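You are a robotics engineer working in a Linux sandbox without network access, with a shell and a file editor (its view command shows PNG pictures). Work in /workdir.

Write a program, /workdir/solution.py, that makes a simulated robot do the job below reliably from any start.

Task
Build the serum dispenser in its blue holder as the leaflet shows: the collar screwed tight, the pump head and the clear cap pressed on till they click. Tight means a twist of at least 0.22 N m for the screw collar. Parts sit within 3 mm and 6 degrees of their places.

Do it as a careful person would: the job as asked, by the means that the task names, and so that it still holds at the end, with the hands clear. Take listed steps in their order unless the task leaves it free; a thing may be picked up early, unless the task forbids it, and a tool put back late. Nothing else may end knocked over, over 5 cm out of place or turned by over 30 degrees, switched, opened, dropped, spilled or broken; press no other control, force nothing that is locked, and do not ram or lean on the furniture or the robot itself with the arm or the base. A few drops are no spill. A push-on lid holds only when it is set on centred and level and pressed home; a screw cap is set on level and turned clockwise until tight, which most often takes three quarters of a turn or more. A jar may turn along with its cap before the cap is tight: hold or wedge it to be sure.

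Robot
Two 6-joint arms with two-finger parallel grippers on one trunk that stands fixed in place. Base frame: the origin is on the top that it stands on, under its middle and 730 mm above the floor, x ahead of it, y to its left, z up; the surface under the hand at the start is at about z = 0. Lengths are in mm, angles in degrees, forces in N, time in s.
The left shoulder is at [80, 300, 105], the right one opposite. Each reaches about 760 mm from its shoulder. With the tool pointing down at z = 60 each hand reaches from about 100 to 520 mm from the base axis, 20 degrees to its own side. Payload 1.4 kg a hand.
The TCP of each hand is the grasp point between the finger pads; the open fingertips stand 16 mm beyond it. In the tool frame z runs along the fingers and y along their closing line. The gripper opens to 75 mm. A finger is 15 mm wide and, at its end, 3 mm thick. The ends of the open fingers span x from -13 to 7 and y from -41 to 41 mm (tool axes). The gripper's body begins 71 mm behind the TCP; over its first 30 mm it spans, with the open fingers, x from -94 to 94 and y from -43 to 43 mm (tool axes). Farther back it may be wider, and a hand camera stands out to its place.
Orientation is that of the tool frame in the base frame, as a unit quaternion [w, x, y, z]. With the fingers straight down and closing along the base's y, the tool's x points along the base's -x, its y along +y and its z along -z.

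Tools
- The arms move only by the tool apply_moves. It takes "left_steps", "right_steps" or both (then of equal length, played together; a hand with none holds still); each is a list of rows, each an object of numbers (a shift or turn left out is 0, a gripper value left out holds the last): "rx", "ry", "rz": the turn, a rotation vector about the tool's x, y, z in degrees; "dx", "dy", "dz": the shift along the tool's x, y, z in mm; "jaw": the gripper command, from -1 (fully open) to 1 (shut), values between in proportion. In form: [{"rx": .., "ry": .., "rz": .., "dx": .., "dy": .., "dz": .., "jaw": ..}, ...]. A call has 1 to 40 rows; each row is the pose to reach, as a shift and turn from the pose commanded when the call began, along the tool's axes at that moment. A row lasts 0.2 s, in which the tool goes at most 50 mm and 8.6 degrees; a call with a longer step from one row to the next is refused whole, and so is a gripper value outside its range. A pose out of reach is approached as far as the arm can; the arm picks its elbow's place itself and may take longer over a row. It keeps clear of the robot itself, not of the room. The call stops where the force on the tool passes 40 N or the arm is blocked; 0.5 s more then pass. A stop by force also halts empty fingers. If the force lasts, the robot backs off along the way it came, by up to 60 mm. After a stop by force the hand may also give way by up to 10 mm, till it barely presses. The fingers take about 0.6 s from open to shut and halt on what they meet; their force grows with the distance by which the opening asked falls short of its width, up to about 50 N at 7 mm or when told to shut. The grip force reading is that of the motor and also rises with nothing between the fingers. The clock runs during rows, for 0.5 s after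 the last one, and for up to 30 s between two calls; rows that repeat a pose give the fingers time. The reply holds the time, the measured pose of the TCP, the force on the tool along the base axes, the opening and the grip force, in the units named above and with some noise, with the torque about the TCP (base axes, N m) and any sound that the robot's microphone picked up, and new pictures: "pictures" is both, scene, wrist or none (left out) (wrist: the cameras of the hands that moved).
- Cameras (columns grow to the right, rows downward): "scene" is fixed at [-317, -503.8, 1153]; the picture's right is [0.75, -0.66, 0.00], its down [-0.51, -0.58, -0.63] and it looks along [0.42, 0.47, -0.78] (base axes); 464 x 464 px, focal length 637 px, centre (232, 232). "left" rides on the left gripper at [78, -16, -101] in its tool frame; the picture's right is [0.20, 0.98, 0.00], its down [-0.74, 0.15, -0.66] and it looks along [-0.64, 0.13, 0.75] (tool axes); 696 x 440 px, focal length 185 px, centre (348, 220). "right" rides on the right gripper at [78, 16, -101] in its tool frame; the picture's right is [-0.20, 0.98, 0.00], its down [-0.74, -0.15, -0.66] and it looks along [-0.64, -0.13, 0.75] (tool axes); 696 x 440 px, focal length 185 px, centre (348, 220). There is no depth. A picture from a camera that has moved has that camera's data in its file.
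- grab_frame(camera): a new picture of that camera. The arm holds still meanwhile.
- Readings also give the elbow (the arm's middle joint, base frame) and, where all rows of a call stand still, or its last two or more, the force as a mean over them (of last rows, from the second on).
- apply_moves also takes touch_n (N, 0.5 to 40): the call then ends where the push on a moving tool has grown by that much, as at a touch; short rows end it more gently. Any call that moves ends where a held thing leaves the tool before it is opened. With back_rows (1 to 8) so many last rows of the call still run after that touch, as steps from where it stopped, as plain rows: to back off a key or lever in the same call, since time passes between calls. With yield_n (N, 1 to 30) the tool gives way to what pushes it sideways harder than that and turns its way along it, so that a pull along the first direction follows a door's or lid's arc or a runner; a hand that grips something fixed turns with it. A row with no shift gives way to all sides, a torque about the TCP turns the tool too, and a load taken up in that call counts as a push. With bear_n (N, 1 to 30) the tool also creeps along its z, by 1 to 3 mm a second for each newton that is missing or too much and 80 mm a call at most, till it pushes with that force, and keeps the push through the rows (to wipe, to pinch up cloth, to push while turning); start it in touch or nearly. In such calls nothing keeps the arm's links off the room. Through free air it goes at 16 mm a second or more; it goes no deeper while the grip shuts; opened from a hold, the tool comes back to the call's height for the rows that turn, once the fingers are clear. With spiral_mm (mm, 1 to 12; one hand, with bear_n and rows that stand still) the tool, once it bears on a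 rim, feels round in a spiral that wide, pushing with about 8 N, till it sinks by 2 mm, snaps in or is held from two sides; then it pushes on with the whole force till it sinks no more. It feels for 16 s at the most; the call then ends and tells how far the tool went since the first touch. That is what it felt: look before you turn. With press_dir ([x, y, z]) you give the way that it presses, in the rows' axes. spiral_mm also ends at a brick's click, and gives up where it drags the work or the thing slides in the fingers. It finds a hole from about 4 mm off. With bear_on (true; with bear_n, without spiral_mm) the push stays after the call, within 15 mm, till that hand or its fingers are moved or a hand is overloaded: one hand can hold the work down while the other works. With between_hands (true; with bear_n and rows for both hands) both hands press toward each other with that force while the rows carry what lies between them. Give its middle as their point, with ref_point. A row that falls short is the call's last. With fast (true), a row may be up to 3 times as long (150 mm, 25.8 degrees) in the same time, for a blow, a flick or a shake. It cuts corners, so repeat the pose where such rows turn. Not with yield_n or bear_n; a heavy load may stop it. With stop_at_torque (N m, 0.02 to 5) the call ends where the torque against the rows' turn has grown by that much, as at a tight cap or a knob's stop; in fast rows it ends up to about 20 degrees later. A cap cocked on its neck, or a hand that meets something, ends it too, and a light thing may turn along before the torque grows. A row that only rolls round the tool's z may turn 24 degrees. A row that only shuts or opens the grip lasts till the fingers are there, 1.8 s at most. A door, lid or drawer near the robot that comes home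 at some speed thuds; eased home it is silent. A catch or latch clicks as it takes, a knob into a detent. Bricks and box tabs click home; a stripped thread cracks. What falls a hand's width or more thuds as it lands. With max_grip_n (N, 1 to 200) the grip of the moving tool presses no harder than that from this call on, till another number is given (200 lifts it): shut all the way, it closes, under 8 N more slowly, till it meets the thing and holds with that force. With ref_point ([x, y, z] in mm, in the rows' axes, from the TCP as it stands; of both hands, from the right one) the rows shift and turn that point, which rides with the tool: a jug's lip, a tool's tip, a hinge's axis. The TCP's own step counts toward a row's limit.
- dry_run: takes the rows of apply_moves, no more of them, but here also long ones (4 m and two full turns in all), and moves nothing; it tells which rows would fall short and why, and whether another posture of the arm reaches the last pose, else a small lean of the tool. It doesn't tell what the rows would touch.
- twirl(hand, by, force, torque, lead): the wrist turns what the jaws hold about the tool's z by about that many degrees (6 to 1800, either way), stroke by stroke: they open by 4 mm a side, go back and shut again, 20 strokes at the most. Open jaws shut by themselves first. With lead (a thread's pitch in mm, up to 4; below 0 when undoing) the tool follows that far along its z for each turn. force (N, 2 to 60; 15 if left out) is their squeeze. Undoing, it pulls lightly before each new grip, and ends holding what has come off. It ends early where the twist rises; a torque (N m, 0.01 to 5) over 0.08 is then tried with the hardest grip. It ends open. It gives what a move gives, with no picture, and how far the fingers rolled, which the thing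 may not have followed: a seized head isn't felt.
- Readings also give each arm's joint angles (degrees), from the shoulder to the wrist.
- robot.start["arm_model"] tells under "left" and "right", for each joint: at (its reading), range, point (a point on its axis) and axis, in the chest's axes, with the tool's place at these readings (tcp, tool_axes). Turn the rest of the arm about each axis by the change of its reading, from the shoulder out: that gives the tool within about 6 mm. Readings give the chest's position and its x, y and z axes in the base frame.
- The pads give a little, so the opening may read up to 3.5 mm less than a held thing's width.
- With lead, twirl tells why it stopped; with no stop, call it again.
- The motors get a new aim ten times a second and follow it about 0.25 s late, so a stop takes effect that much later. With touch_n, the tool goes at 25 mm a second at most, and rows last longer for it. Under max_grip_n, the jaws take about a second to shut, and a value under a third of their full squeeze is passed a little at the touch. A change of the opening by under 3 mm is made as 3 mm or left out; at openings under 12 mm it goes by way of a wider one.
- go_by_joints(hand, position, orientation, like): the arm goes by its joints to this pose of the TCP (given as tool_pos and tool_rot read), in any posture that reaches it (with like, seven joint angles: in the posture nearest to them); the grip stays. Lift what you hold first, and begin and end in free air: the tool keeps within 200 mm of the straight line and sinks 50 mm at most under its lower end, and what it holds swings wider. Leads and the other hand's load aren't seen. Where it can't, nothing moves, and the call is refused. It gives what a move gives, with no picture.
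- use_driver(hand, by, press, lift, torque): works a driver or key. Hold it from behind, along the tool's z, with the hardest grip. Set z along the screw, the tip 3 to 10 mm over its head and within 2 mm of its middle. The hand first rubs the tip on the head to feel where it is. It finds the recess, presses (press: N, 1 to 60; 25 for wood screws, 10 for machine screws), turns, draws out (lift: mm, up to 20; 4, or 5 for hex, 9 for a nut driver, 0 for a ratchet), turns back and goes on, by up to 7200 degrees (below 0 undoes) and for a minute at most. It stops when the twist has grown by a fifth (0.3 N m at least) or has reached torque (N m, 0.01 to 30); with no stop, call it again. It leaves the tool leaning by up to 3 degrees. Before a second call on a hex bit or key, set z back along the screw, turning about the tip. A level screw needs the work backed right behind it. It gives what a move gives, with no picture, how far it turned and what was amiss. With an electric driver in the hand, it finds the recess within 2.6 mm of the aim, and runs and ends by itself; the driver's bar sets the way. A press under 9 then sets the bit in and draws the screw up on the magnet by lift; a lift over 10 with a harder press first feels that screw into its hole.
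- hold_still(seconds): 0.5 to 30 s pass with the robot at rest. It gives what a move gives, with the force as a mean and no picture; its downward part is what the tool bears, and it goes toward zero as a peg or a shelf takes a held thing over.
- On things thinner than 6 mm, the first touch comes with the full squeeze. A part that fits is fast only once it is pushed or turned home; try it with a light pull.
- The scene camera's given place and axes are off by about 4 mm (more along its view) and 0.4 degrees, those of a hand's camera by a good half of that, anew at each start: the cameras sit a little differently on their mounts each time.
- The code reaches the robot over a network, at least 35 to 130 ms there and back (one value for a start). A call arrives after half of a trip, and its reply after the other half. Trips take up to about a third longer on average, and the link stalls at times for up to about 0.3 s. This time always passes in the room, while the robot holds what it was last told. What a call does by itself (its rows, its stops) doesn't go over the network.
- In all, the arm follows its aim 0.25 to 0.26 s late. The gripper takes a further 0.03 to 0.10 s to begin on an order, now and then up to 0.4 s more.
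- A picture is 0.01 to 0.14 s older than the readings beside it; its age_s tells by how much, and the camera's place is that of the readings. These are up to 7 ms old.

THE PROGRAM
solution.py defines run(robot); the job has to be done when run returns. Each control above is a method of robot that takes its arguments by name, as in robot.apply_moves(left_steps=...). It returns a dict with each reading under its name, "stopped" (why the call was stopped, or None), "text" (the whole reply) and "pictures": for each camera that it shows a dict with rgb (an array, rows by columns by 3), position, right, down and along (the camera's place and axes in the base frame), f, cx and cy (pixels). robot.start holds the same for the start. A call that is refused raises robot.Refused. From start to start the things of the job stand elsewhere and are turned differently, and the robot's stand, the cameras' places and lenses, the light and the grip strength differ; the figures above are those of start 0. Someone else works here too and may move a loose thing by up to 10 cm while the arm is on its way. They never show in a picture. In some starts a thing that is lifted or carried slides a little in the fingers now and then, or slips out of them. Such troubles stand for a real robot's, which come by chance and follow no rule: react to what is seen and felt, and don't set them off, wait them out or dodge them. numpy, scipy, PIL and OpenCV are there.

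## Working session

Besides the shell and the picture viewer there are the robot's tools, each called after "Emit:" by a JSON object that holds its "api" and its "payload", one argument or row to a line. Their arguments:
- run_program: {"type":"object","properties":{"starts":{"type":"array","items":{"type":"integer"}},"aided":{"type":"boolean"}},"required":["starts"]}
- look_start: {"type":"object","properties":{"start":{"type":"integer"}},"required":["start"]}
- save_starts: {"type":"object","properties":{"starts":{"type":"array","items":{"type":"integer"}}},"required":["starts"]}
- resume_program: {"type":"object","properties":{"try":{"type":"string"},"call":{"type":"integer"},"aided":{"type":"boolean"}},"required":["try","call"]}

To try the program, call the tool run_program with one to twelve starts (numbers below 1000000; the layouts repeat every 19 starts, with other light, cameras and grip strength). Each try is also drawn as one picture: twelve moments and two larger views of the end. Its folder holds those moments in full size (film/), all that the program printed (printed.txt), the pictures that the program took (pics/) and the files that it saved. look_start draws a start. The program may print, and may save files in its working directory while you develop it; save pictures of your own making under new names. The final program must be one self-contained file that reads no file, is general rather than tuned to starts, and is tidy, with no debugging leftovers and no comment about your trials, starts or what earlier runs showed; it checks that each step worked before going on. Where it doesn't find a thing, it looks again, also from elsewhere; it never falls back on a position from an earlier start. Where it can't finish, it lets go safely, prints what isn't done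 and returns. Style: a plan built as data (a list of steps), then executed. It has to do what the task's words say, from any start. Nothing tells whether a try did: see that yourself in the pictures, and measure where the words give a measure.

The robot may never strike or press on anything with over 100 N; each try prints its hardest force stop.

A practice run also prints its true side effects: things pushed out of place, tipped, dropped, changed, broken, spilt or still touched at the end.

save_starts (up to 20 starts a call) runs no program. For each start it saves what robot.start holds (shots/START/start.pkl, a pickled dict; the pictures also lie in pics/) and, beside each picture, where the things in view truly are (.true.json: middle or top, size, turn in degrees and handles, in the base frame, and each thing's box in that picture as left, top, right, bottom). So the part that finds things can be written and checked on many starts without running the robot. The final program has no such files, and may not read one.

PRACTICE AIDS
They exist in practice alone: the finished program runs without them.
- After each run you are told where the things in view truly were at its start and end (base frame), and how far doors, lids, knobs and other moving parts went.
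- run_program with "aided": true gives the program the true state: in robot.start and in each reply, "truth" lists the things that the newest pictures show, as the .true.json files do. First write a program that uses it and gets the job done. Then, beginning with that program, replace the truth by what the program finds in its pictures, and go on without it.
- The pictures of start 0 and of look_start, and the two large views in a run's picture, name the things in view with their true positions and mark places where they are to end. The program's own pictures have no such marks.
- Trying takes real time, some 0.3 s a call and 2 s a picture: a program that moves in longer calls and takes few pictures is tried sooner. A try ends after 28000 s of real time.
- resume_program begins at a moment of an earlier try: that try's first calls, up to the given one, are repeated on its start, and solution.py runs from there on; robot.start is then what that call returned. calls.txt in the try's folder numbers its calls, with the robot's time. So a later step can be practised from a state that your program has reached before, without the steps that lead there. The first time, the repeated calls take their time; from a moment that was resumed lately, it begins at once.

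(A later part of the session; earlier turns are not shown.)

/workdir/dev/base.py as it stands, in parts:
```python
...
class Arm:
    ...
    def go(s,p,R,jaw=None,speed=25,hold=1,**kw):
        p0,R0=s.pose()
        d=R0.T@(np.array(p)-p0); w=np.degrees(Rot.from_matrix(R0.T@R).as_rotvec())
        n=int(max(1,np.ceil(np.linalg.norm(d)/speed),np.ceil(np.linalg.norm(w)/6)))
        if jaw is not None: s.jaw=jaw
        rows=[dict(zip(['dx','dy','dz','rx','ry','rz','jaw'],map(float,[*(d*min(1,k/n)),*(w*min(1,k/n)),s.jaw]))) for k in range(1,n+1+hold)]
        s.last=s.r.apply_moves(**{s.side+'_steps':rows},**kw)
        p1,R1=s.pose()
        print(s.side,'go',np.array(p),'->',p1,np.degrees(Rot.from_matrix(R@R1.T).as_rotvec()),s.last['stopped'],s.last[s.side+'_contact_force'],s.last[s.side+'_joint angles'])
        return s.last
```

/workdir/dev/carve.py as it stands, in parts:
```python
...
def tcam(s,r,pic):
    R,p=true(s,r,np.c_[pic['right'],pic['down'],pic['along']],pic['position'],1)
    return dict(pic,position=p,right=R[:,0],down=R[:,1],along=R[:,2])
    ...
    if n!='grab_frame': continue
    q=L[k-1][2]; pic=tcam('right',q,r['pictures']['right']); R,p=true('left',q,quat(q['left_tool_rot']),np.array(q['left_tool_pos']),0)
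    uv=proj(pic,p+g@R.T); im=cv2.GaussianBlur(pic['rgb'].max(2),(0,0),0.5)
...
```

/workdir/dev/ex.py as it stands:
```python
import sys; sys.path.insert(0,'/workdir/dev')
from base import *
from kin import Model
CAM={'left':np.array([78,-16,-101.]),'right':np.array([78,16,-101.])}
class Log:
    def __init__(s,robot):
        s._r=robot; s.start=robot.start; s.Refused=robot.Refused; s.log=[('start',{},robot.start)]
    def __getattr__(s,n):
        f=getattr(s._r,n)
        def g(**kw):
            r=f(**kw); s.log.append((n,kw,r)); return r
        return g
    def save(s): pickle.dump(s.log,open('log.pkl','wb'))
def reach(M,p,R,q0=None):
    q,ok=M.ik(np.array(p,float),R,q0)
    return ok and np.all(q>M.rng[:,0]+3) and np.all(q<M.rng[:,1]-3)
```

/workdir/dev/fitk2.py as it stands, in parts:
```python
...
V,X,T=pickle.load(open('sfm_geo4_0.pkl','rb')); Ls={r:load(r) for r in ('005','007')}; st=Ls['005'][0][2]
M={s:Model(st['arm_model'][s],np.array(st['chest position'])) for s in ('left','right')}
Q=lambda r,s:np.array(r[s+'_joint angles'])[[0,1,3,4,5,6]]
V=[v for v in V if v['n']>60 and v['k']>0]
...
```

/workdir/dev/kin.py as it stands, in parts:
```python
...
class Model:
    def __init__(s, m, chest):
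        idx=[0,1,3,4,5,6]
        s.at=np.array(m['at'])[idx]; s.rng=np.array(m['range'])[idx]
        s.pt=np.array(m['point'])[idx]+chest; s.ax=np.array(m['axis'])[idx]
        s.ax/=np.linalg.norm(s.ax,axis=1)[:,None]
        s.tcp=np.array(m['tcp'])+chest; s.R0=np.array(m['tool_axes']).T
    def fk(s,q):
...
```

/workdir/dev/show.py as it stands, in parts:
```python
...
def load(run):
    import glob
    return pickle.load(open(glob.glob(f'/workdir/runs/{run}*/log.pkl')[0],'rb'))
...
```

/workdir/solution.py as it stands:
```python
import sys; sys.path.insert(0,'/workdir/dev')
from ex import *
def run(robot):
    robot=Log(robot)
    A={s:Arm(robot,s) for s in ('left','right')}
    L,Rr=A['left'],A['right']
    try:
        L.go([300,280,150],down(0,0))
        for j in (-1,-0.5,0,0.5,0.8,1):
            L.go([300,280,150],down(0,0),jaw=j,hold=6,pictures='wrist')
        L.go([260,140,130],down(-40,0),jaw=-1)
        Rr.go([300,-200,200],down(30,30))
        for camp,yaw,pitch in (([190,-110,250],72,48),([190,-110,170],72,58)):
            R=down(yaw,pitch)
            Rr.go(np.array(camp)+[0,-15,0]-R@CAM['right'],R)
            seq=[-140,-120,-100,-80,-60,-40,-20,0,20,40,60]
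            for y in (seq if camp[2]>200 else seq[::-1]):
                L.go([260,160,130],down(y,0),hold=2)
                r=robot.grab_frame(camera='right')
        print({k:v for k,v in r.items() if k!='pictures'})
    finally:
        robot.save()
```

View /workdir/dev/v.png

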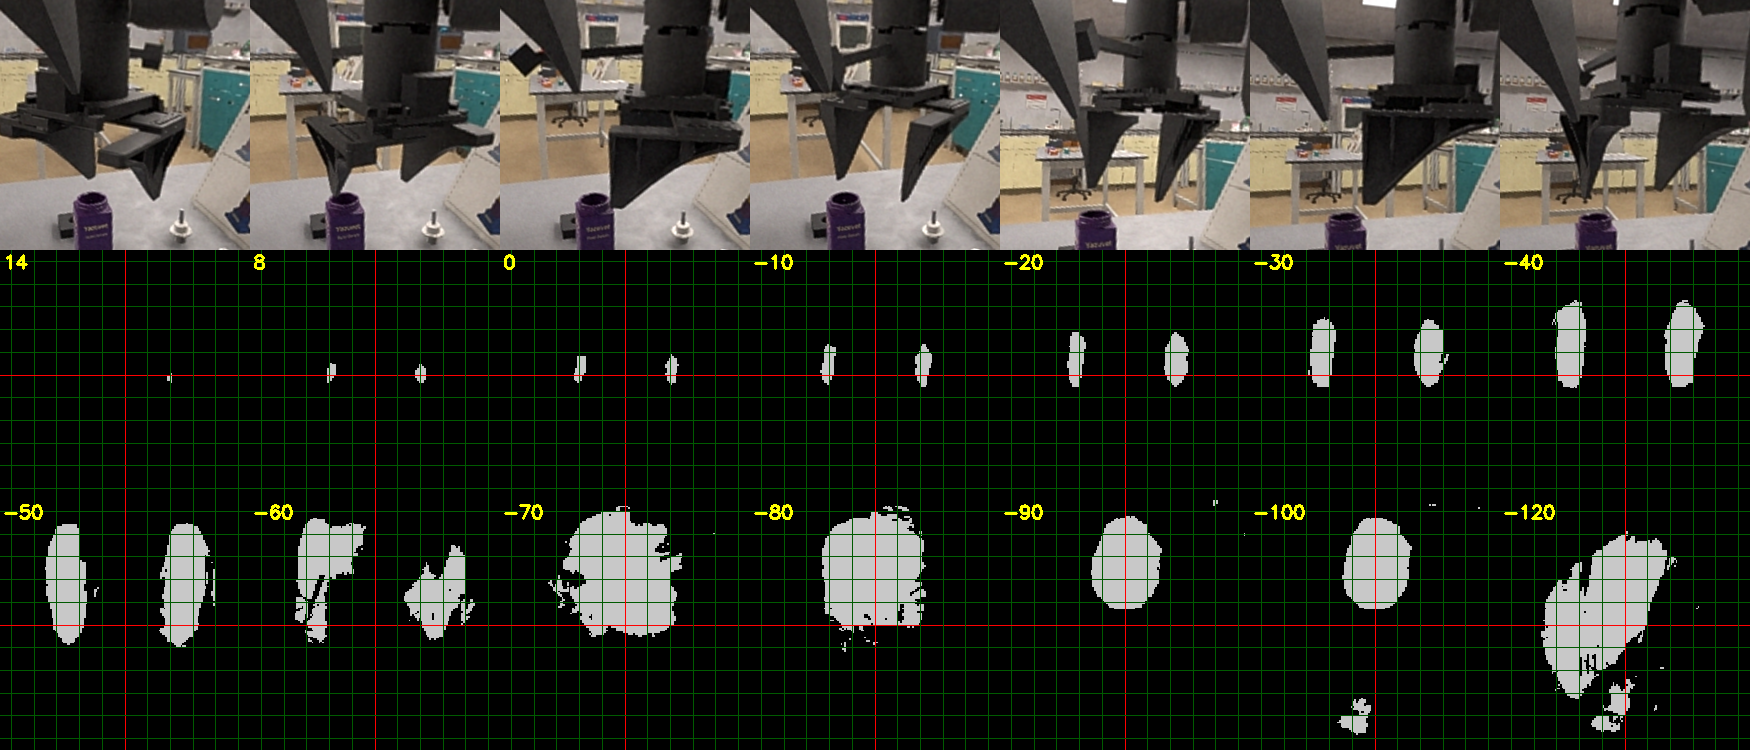

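```bash
mkdir -p /workdir/src; cd /workdir; cat > src/a_core.py <<'E'
"""Builds the serum dispenser in its blue holder, part by part as the leaflet shows.

The arms' readings are off by degrees, so each arm first calibrates itself on the
holder and the parts. Every part is then found, gripped, measured in the fingers,
lined up over the stack by the hand camera, put in, and checked where it sits.
Lengths are in mm, angles in degrees, forces in N. Poses are 4 x 4 matrices.
"""
from dataclasses import dataclass

import cv2
import numpy as np
from scipy import ndimage
from scipy.spatial.transform import Rotation

UP = np.array([0.0, 0.0, 1.0])
inv = np.linalg.inv


class Failed(Exception):
    """A step, or one attempt at it, did not work."""


# ------------------------------------------------------------------ poses

def frame(axes, at):
    axes, at = np.asarray(axes, float), np.asarray(at, float)
    pose = np.zeros(np.broadcast_shapes(axes.shape[:-2], at.shape[:-1]) + (4, 4))
    pose[..., :3, :3], pose[..., :3, 3], pose[..., 3, 3] = axes, at, 1
    return pose


def turn(vector):
    vector = np.asarray(vector, float)
    matrices = Rotation.from_rotvec(vector.reshape(-1, 3), degrees=True).as_matrix()
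    return matrices.reshape(vector.shape + (3,))


def turn_of(axes):
    vectors = Rotation.from_matrix(axes.reshape(-1, 3, 3)).as_rotvec(degrees=True)
    return vectors.reshape(axes.shape[:-1])


def twist(vector):
    """The pose made of a rotation vector and a shift."""
    vector = np.asarray(vector, float)
    return frame(turn(vector[..., :3]), vector[..., 3:])


def twist_of(pose):
    return np.concatenate([turn_of(pose[..., :3, :3]), pose[..., :3, 3]], -1)


def shift(x=0.0, y=0.0, z=0.0):
    return frame(np.eye(3), np.stack(np.broadcast_arrays(x, y, z), -1))


def upright(at, yaw=0.0):
    return frame(turn(np.multiply.outer(yaw, UP)), at)


def hand_pose(at, yaw, pitch):
    """Fingers down, camera looking toward yaw, fingers leaning that way by pitch."""
    lean = frame(turn(np.multiply.outer(180.0 - np.asarray(pitch), [0, 1, 0])), np.zeros(3))
    return upright(at, yaw) @ lean


def carry(pose, points):
    return points @ np.swapaxes(pose[..., :3, :3], -1, -2) + pose[..., None, :3, 3]


def unit(vectors):
    return vectors / np.maximum(np.linalg.norm(vectors, axis=-1, keepdims=True), 1e-9)


def bearing(vector):
    return np.degrees(np.arctan2(vector[..., 1], vector[..., 0]))


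def wrap(angle, period=360.0):
    return (angle + period / 2) % period - period / 2


def tilt_of(pose):
    return float(np.degrees(np.arccos(np.clip(pose[2, 2], -1, 1))))


def grid(*axes):
    return np.stack(np.meshgrid(*axes, indexing="ij"), -1).reshape(-1, len(axes))


# ------------------------------------------------------------------ arms

JAW_SPAN = 75.0
ROWS_PER_CALL = 40
LINK_MASSES = np.array([1.3, 1.0, 0.8, 0.9])
CARRIED_BY_JOINT = np.array([1, 2, 3, 5])[None] >= np.arange(6)[:, None]

# How an arm may differ from its readings: usual value and spread of each kind of error.
OFFSETS, BASE, MOUNT, SAG, PLAY = slice(0, 6), slice(6, 12), slice(12, 18), slice(18, 24), 24
USUAL_ERRORS = np.r_[np.zeros(18), 0, 0.045, 0.1, 0.18, 0.9, 0, 0.13]
ERROR_SPREAD = np.r_[[2.0] * 6, 0.8, 0.8, 0.01, 8, 8, 3, [0.25] * 3, [2.5] * 3,
                     0.01, 0.02, 0.04, 0.08, 0.3, 0.01, 0.04]


class Arm:
    """One arm: its kinematics, its calibration and its moves to true poses."""

    def __init__(self, robot, side):
        self.robot, self.side = robot, side
        start = robot.start
        model = start["arm_model"][side]
        chest = frame(np.transpose(start["chest axes"]), start["chest position"])
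        self.joints = [i for i, axis in enumerate(model["axis"]) if any(axis)]
        self.zero = np.array(model["at"])[self.joints]
        self.limits = np.array(model["range"])[self.joints]
        self.pivots = carry(chest, np.array(model["point"])[self.joints])
        self.axes = unit(np.array(model["axis"])[self.joints] @ chest[:3, :3].T)
        self.tool_at_zero = chest @ frame(turn(turn_of(np.transpose(model["tool_axes"]))), model["tcp"])
        self.foot = self.pivots[0] * [1, 1, 0]
        self.errors = USUAL_ERRORS.copy()
        self.q, self.slack, self.opening = self.zero, 0.0, JAW_SPAN
        self.take(start)
        self.lens = inv(self.read) @ lens_pose(start["pictures"][side])

    def chain(self, q):
        """The tool's pose and the joints' pivots and axes at joint angles q."""
        link = frame(np.eye(3), np.zeros(q.shape[:-1] + (3,)))
        pivots, axes = [], []
        for j, (pivot, axis) in enumerate(zip(self.pivots, self.axes)):
            pivots.append(link[..., :3, :3] @ pivot + link[..., :3, 3])
            axes.append(link[..., :3, :3] @ axis)
            spin = turn((q[..., j, None] - self.zero[j]) * axis)
            link = link @ frame(spin, pivot - spin @ pivot)
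        return link @ self.tool_at_zero, np.stack(pivots, -2), np.stack(axes, -2)

    def true_chain(self, q, slack=0.0, errors=None):
        """As chain, with joint offsets, sag, gear play and the base's error put in."""
        errors = self.errors if errors is None else errors
        tool, pivots, axes = self.chain(q)
        middles = np.stack([pivots[..., 1:3, :].mean(-2), pivots[..., 2:4, :].mean(-2),
                            pivots[..., 4, :], tool[..., :3, 3] - 90 * tool[..., :3, 2]], -2)
        levers = np.cross(middles[..., None, :, :] - pivots[..., None, :], -UP * 9.81e-3)
        torques = ((levers * axes[..., None, :]).sum(-1) * LINK_MASSES * CARRIED_BY_JOINT).sum(-1)
        bent = q + errors[OFFSETS] + errors[SAG] * torques
        bent[..., 0] -= errors[PLAY] * slack
        tool, pivots, axes = self.chain(bent)
        return shift(*self.foot) @ twist(errors[BASE]) @ shift(*-self.foot) @ tool, pivots, axes

    def solve(self, poses, seed=None, chain=None):
        """Joint angles for the poses, and how far inside the joints' limits they lie."""
        chain = chain or self.true_chain
        if seed is None:
            seed = np.broadcast_to([0.0, 15, 95, 55, 90, 0], poses.shape[:-2] + (6,)).copy()
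            swing = bearing(poses[..., :3, 3] - self.foot) - bearing(self.tool_at_zero[:3, 3] - self.foot)
            seed[..., 0] = self.zero[0] + swing * self.axes[0, 2]
        q = np.array(seed, float)
        for _ in range(30):
            tool, pivots, axes = chain(q)
            spin = np.radians(turn_of(poses[..., :3, :3] @ np.swapaxes(tool[..., :3, :3], -1, -2)))
            miss = np.concatenate([poses[..., :3, 3] - tool[..., :3, 3], 200 * spin], -1)
            if np.abs(miss).max() < 0.02:
                break
            rates = np.concatenate([np.cross(axes, tool[..., None, :3, 3] - pivots), 200 * axes], -1)
            normal = rates @ np.swapaxes(rates, -1, -2) + 30 * np.eye(6)
            step = np.degrees(np.linalg.solve(normal, rates @ miss[..., None]))[..., 0]
            q = q + step / np.maximum(1, np.abs(step).max(-1, keepdims=True) / 20)
        room = np.minimum(q - self.limits[:, 0], self.limits[:, 1] - q)
        room[..., 2] = np.minimum(room[..., 2], q[..., 2] - 20)
        return q, np.where(np.abs(miss).max(-1) < 0.5, room.min(-1), -90.0)

    def take(self, reply):
        """Takes in the readings of a reply."""
        self.reply = reply
        w, x, y, z = reply[self.side + "_tool_rot"]
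        self.read = frame(Rotation.from_quat([x, y, z, w]).as_matrix(), reply[self.side + "_tool_pos"])
        q = self.solve(self.read, np.array(reply[self.side + "_joint angles"])[self.joints], self.chain)[0]
        self.slack = float(np.clip(self.slack + (q[0] - self.q[0]) / USUAL_ERRORS[PLAY], -1, 1))
        self.q = q
        self.width = reply[self.side + "_gripper_width"]
        self.force = np.array(reply[self.side + "_contact_force"])
        return reply

    @property
    def pose(self):
        return self.true_chain(self.q, self.slack)[0]

    @property
    def mount(self):
        return self.lens @ twist(self.errors[MOUNT])

    def play(self, steps, **options):
        """Plays poses given relative to the present command, as rows."""
        jaw = float(np.clip(1 - 2 * self.opening / JAW_SPAN, -1, 1))
        rows = [dict(zip(("rx", "ry", "rz", "dx", "dy", "dz"), map(float, row)), jaw=jaw)
                for row in twist_of(np.asarray(steps))]
        return self.take(self.robot.apply_moves(**{self.side + "_steps": rows}, **options))

    def path(self, goal, speed, start=None):
        """Eased poses to the goal, swinging round the arm's foot and keeping the hand's lean."""
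        start = self.pose if start is None else start
        ends = []
        for pose in (start, goal):
            reach = pose[:3, 3] - self.foot
            yaw = bearing(pose[:3, 1]) - 90
            lean = turn(-yaw * UP) @ pose[:3, :3]
            ends.append((np.array([np.hypot(*reach[:2]), bearing(reach), reach[2],
                                   wrap(yaw - bearing(reach))]), lean))
        (first, lean), (last, last_lean) = ends
        change, bend = last - first, turn_of(lean.T @ last_lean)
        length = np.linalg.norm([change[0], np.radians(change[1]) * max(first[0], last[0]), change[2]])
        angle = max(abs(change[1] + change[3]), abs(change[3])) + np.linalg.norm(bend)
        count = int(np.ceil(1.5 * max(length / speed, angle / 7.0, 0.1)))
        share = np.arange(1, count + 1) / count
        share = (share ** 2 * (3 - 2 * share))[:, None]
        radius, swing, height, yaw = (first + share * change).T
        at = self.foot + np.c_[radius * np.cos(np.radians(swing)), radius * np.sin(np.radians(swing)), height]
        return upright(at, swing + yaw) @ frame(lean @ turn(share * bend), np.zeros(3))

    def move(self, goal, speed=35.0, **options):
        """Moves to a true pose; speed is in mm a row."""
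        reads = self.chain(self.solve(self.path(goal, speed))[0])[0]
        reads = np.concatenate([reads, reads[-1:]])
        origin = self.read
        for first in range(0, len(reads), ROWS_PER_CALL):
            part = reads[first:first + ROWS_PER_CALL]
            if self.play(inv(origin) @ part, **options)["stopped"]:
                break
            origin = part[-1]
        return self.reply["stopped"]

    def settle(self, goal, within=0.6, tries=8):
        """Nudges the soft arm until it rests at the goal."""
        for _ in range(tries):
            miss = twist_of(inv(self.pose) @ goal)
            if np.linalg.norm(miss[3:]) < within and np.linalg.norm(miss[:3]) < 0.8:
                break
            self.play([twist(miss * min(0.9, 20 / np.linalg.norm(miss[3:]), 6 / np.linalg.norm(miss[:3])))])

    def set_jaw(self, opening, force=200, rows=4):
        self.opening = opening
        self.play([np.eye(4)] * rows, max_grip_n=force)

    def look(self):
        return View(self, self.robot.grab_frame(camera=self.side)["pictures"][self.side])


def lens_pose(picture):
    axes = np.c_[picture["right"], picture["down"], picture["along"]]
    return frame(turn(turn_of(axes)), picture["position"])
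E
cat > dev/hook.py <<'E'
import pickle
class Log:
    def __init__(s,robot):
        s._r=robot; s.start=robot.start; s.Refused=robot.Refused; s.log=[('start',{},robot.start)]
    def __getattr__(s,n):
        f=getattr(s._r,n)
        def g(**kw):
            r=f(**kw); s.log.append((n,kw,r)); return r
        return g
    def save(s): pickle.dump(s.log,open('log.pkl','wb'))
np.set_printoptions(precision=2,suppress=True,linewidth=170)
E
cat src/a_core.py dev/hook.py > solution.py; cat >> solution.py <<'E'
import json
class View:
    def __init__(s,a,p): pass
def run(robot):
    robot=Log(robot)
    cam=robot.start['pictures']['scene']['position']
    lay=min(range(19),key=lambda s:np.linalg.norm(np.array(json.load(open(f'/workdir/shots/{s}/pics/000_scene.json'))['position'])-cam))
    stand={0:(230,290),1:(280,190),2:(280,190),3:(280,190),4:(230,240),5:(230,190),6:(230,240),7:(280,290),8:(280,290),9:(230,240),10:(280,290),11:(230,640),12:(280,190),13:(230,290),14:(280,190),15:(280,290),16:(280,290),17:(280,190),18:(280,490)}[lay]
    H=np.array([stand[0]+20,stand[1]-190,0.]); print('layout',lay,H)
    arms=[Arm(robot,s) for s in ('left','right')]
    def ring(a,az,r=205,z=180,pitch=10): return hand_pose(a.foot+[r*np.cos(np.radians(az)),r*np.sin(np.radians(az)),z],az,pitch)
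    try:
        for a in arms:
            a.move(ring(a,bearing(a.pose[:3,3]-a.foot)))
        for a in arms:
            out=np.sign(a.foot[1])
            if np.linalg.norm(H-a.foot)>540: continue
            for az in (70,35,0,-35,-65):
                a.move(ring(a,az*out)); a.look()
            phi=bearing(H-a.foot)
            for dr,dt,z,yaw,pitch in [(-20,-120,135,-30,10),(-40,-90,140,45,15),(-90,0,135,0,35),(0,0,130,0,10),(40,0,200,0,30),(-40,90,140,-45,15),(-20,120,135,30,10)]:
                at=H+turn(phi*UP)@[dr,dt,z]
                for extra in (0,8,16,24):
                    P=hand_pose(at,phi+yaw,pitch+extra); c=(P@a.mount)[:3,3]
                    if a.solve(P)[1]>4 and np.hypot(*(c-a.foot)[:2])>90 and c[2]>125:
                        a.move(P); print(a.side,dr,dt,extra,twist_of(inv(a.pose)@P),a.reply['stopped']); a.look(); break
                else: print('skip',a.side,dr,dt)
            a.move(ring(a,25*out))
        robot.grab_frame(camera='scene')
    finally:
        robot.save()
E
python3 -c "
import pickle,solution as S
class R: start=pickle.load(open('shots/0/start.pkl','rb'))
a=S.Arm(R,'left'); print(a.pose,a.q,a.lens); 
import numpy as np
for pitch in (0,10,20,30,40):
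  for z in (20,110,160,190,220):
    r=np.arange(100,640,20); P=S.hand_pose(a.foot+np.c_[r,0*r,z+0*r],0*r,pitch+0*r); q,m=a.solve(P); print(pitch,z,r[m>3][[0,-1]] if (m>3).any() else None)
"
```

```text
[[ -1.     0.    -0.04 396.15]
 [  0.     1.    -0.   296.7 ]
 [  0.04  -0.    -1.   112.94]
 [  0.     0.     0.     1.  ]] [ 0.44 25.87 74.74 80.53 89.76  0.32] [[   0.2    -0.74   -0.64   78.6 ]
 [   0.98    0.15    0.13  -16.06]
 [  -0.     -0.66    0.75 -100.98]
 [   0.      0.      0.      1.  ]]
0 20 [100 460]
0 110 [100 380]
0 160 [180 280]
0 190 None
0 220 None
10 20 [100 500]
10 110 [100 460]
10 160 [120 400]
10 190 [180 340]
10 220 None
20 20 [100 540]
20 110 [100 500]
20 160 [100 480]
20 190 [120 440]
20 220 [160 400]
30 20 [100 580]
30 110 [100 540]
30 160 [100 520]
30 190 [100 500]
30 220 [120 480]
40 20 [120 620]
40 110 [100 600]
40 160 [100 580]
40 190 [100 560]
40 220 [100 520]
```

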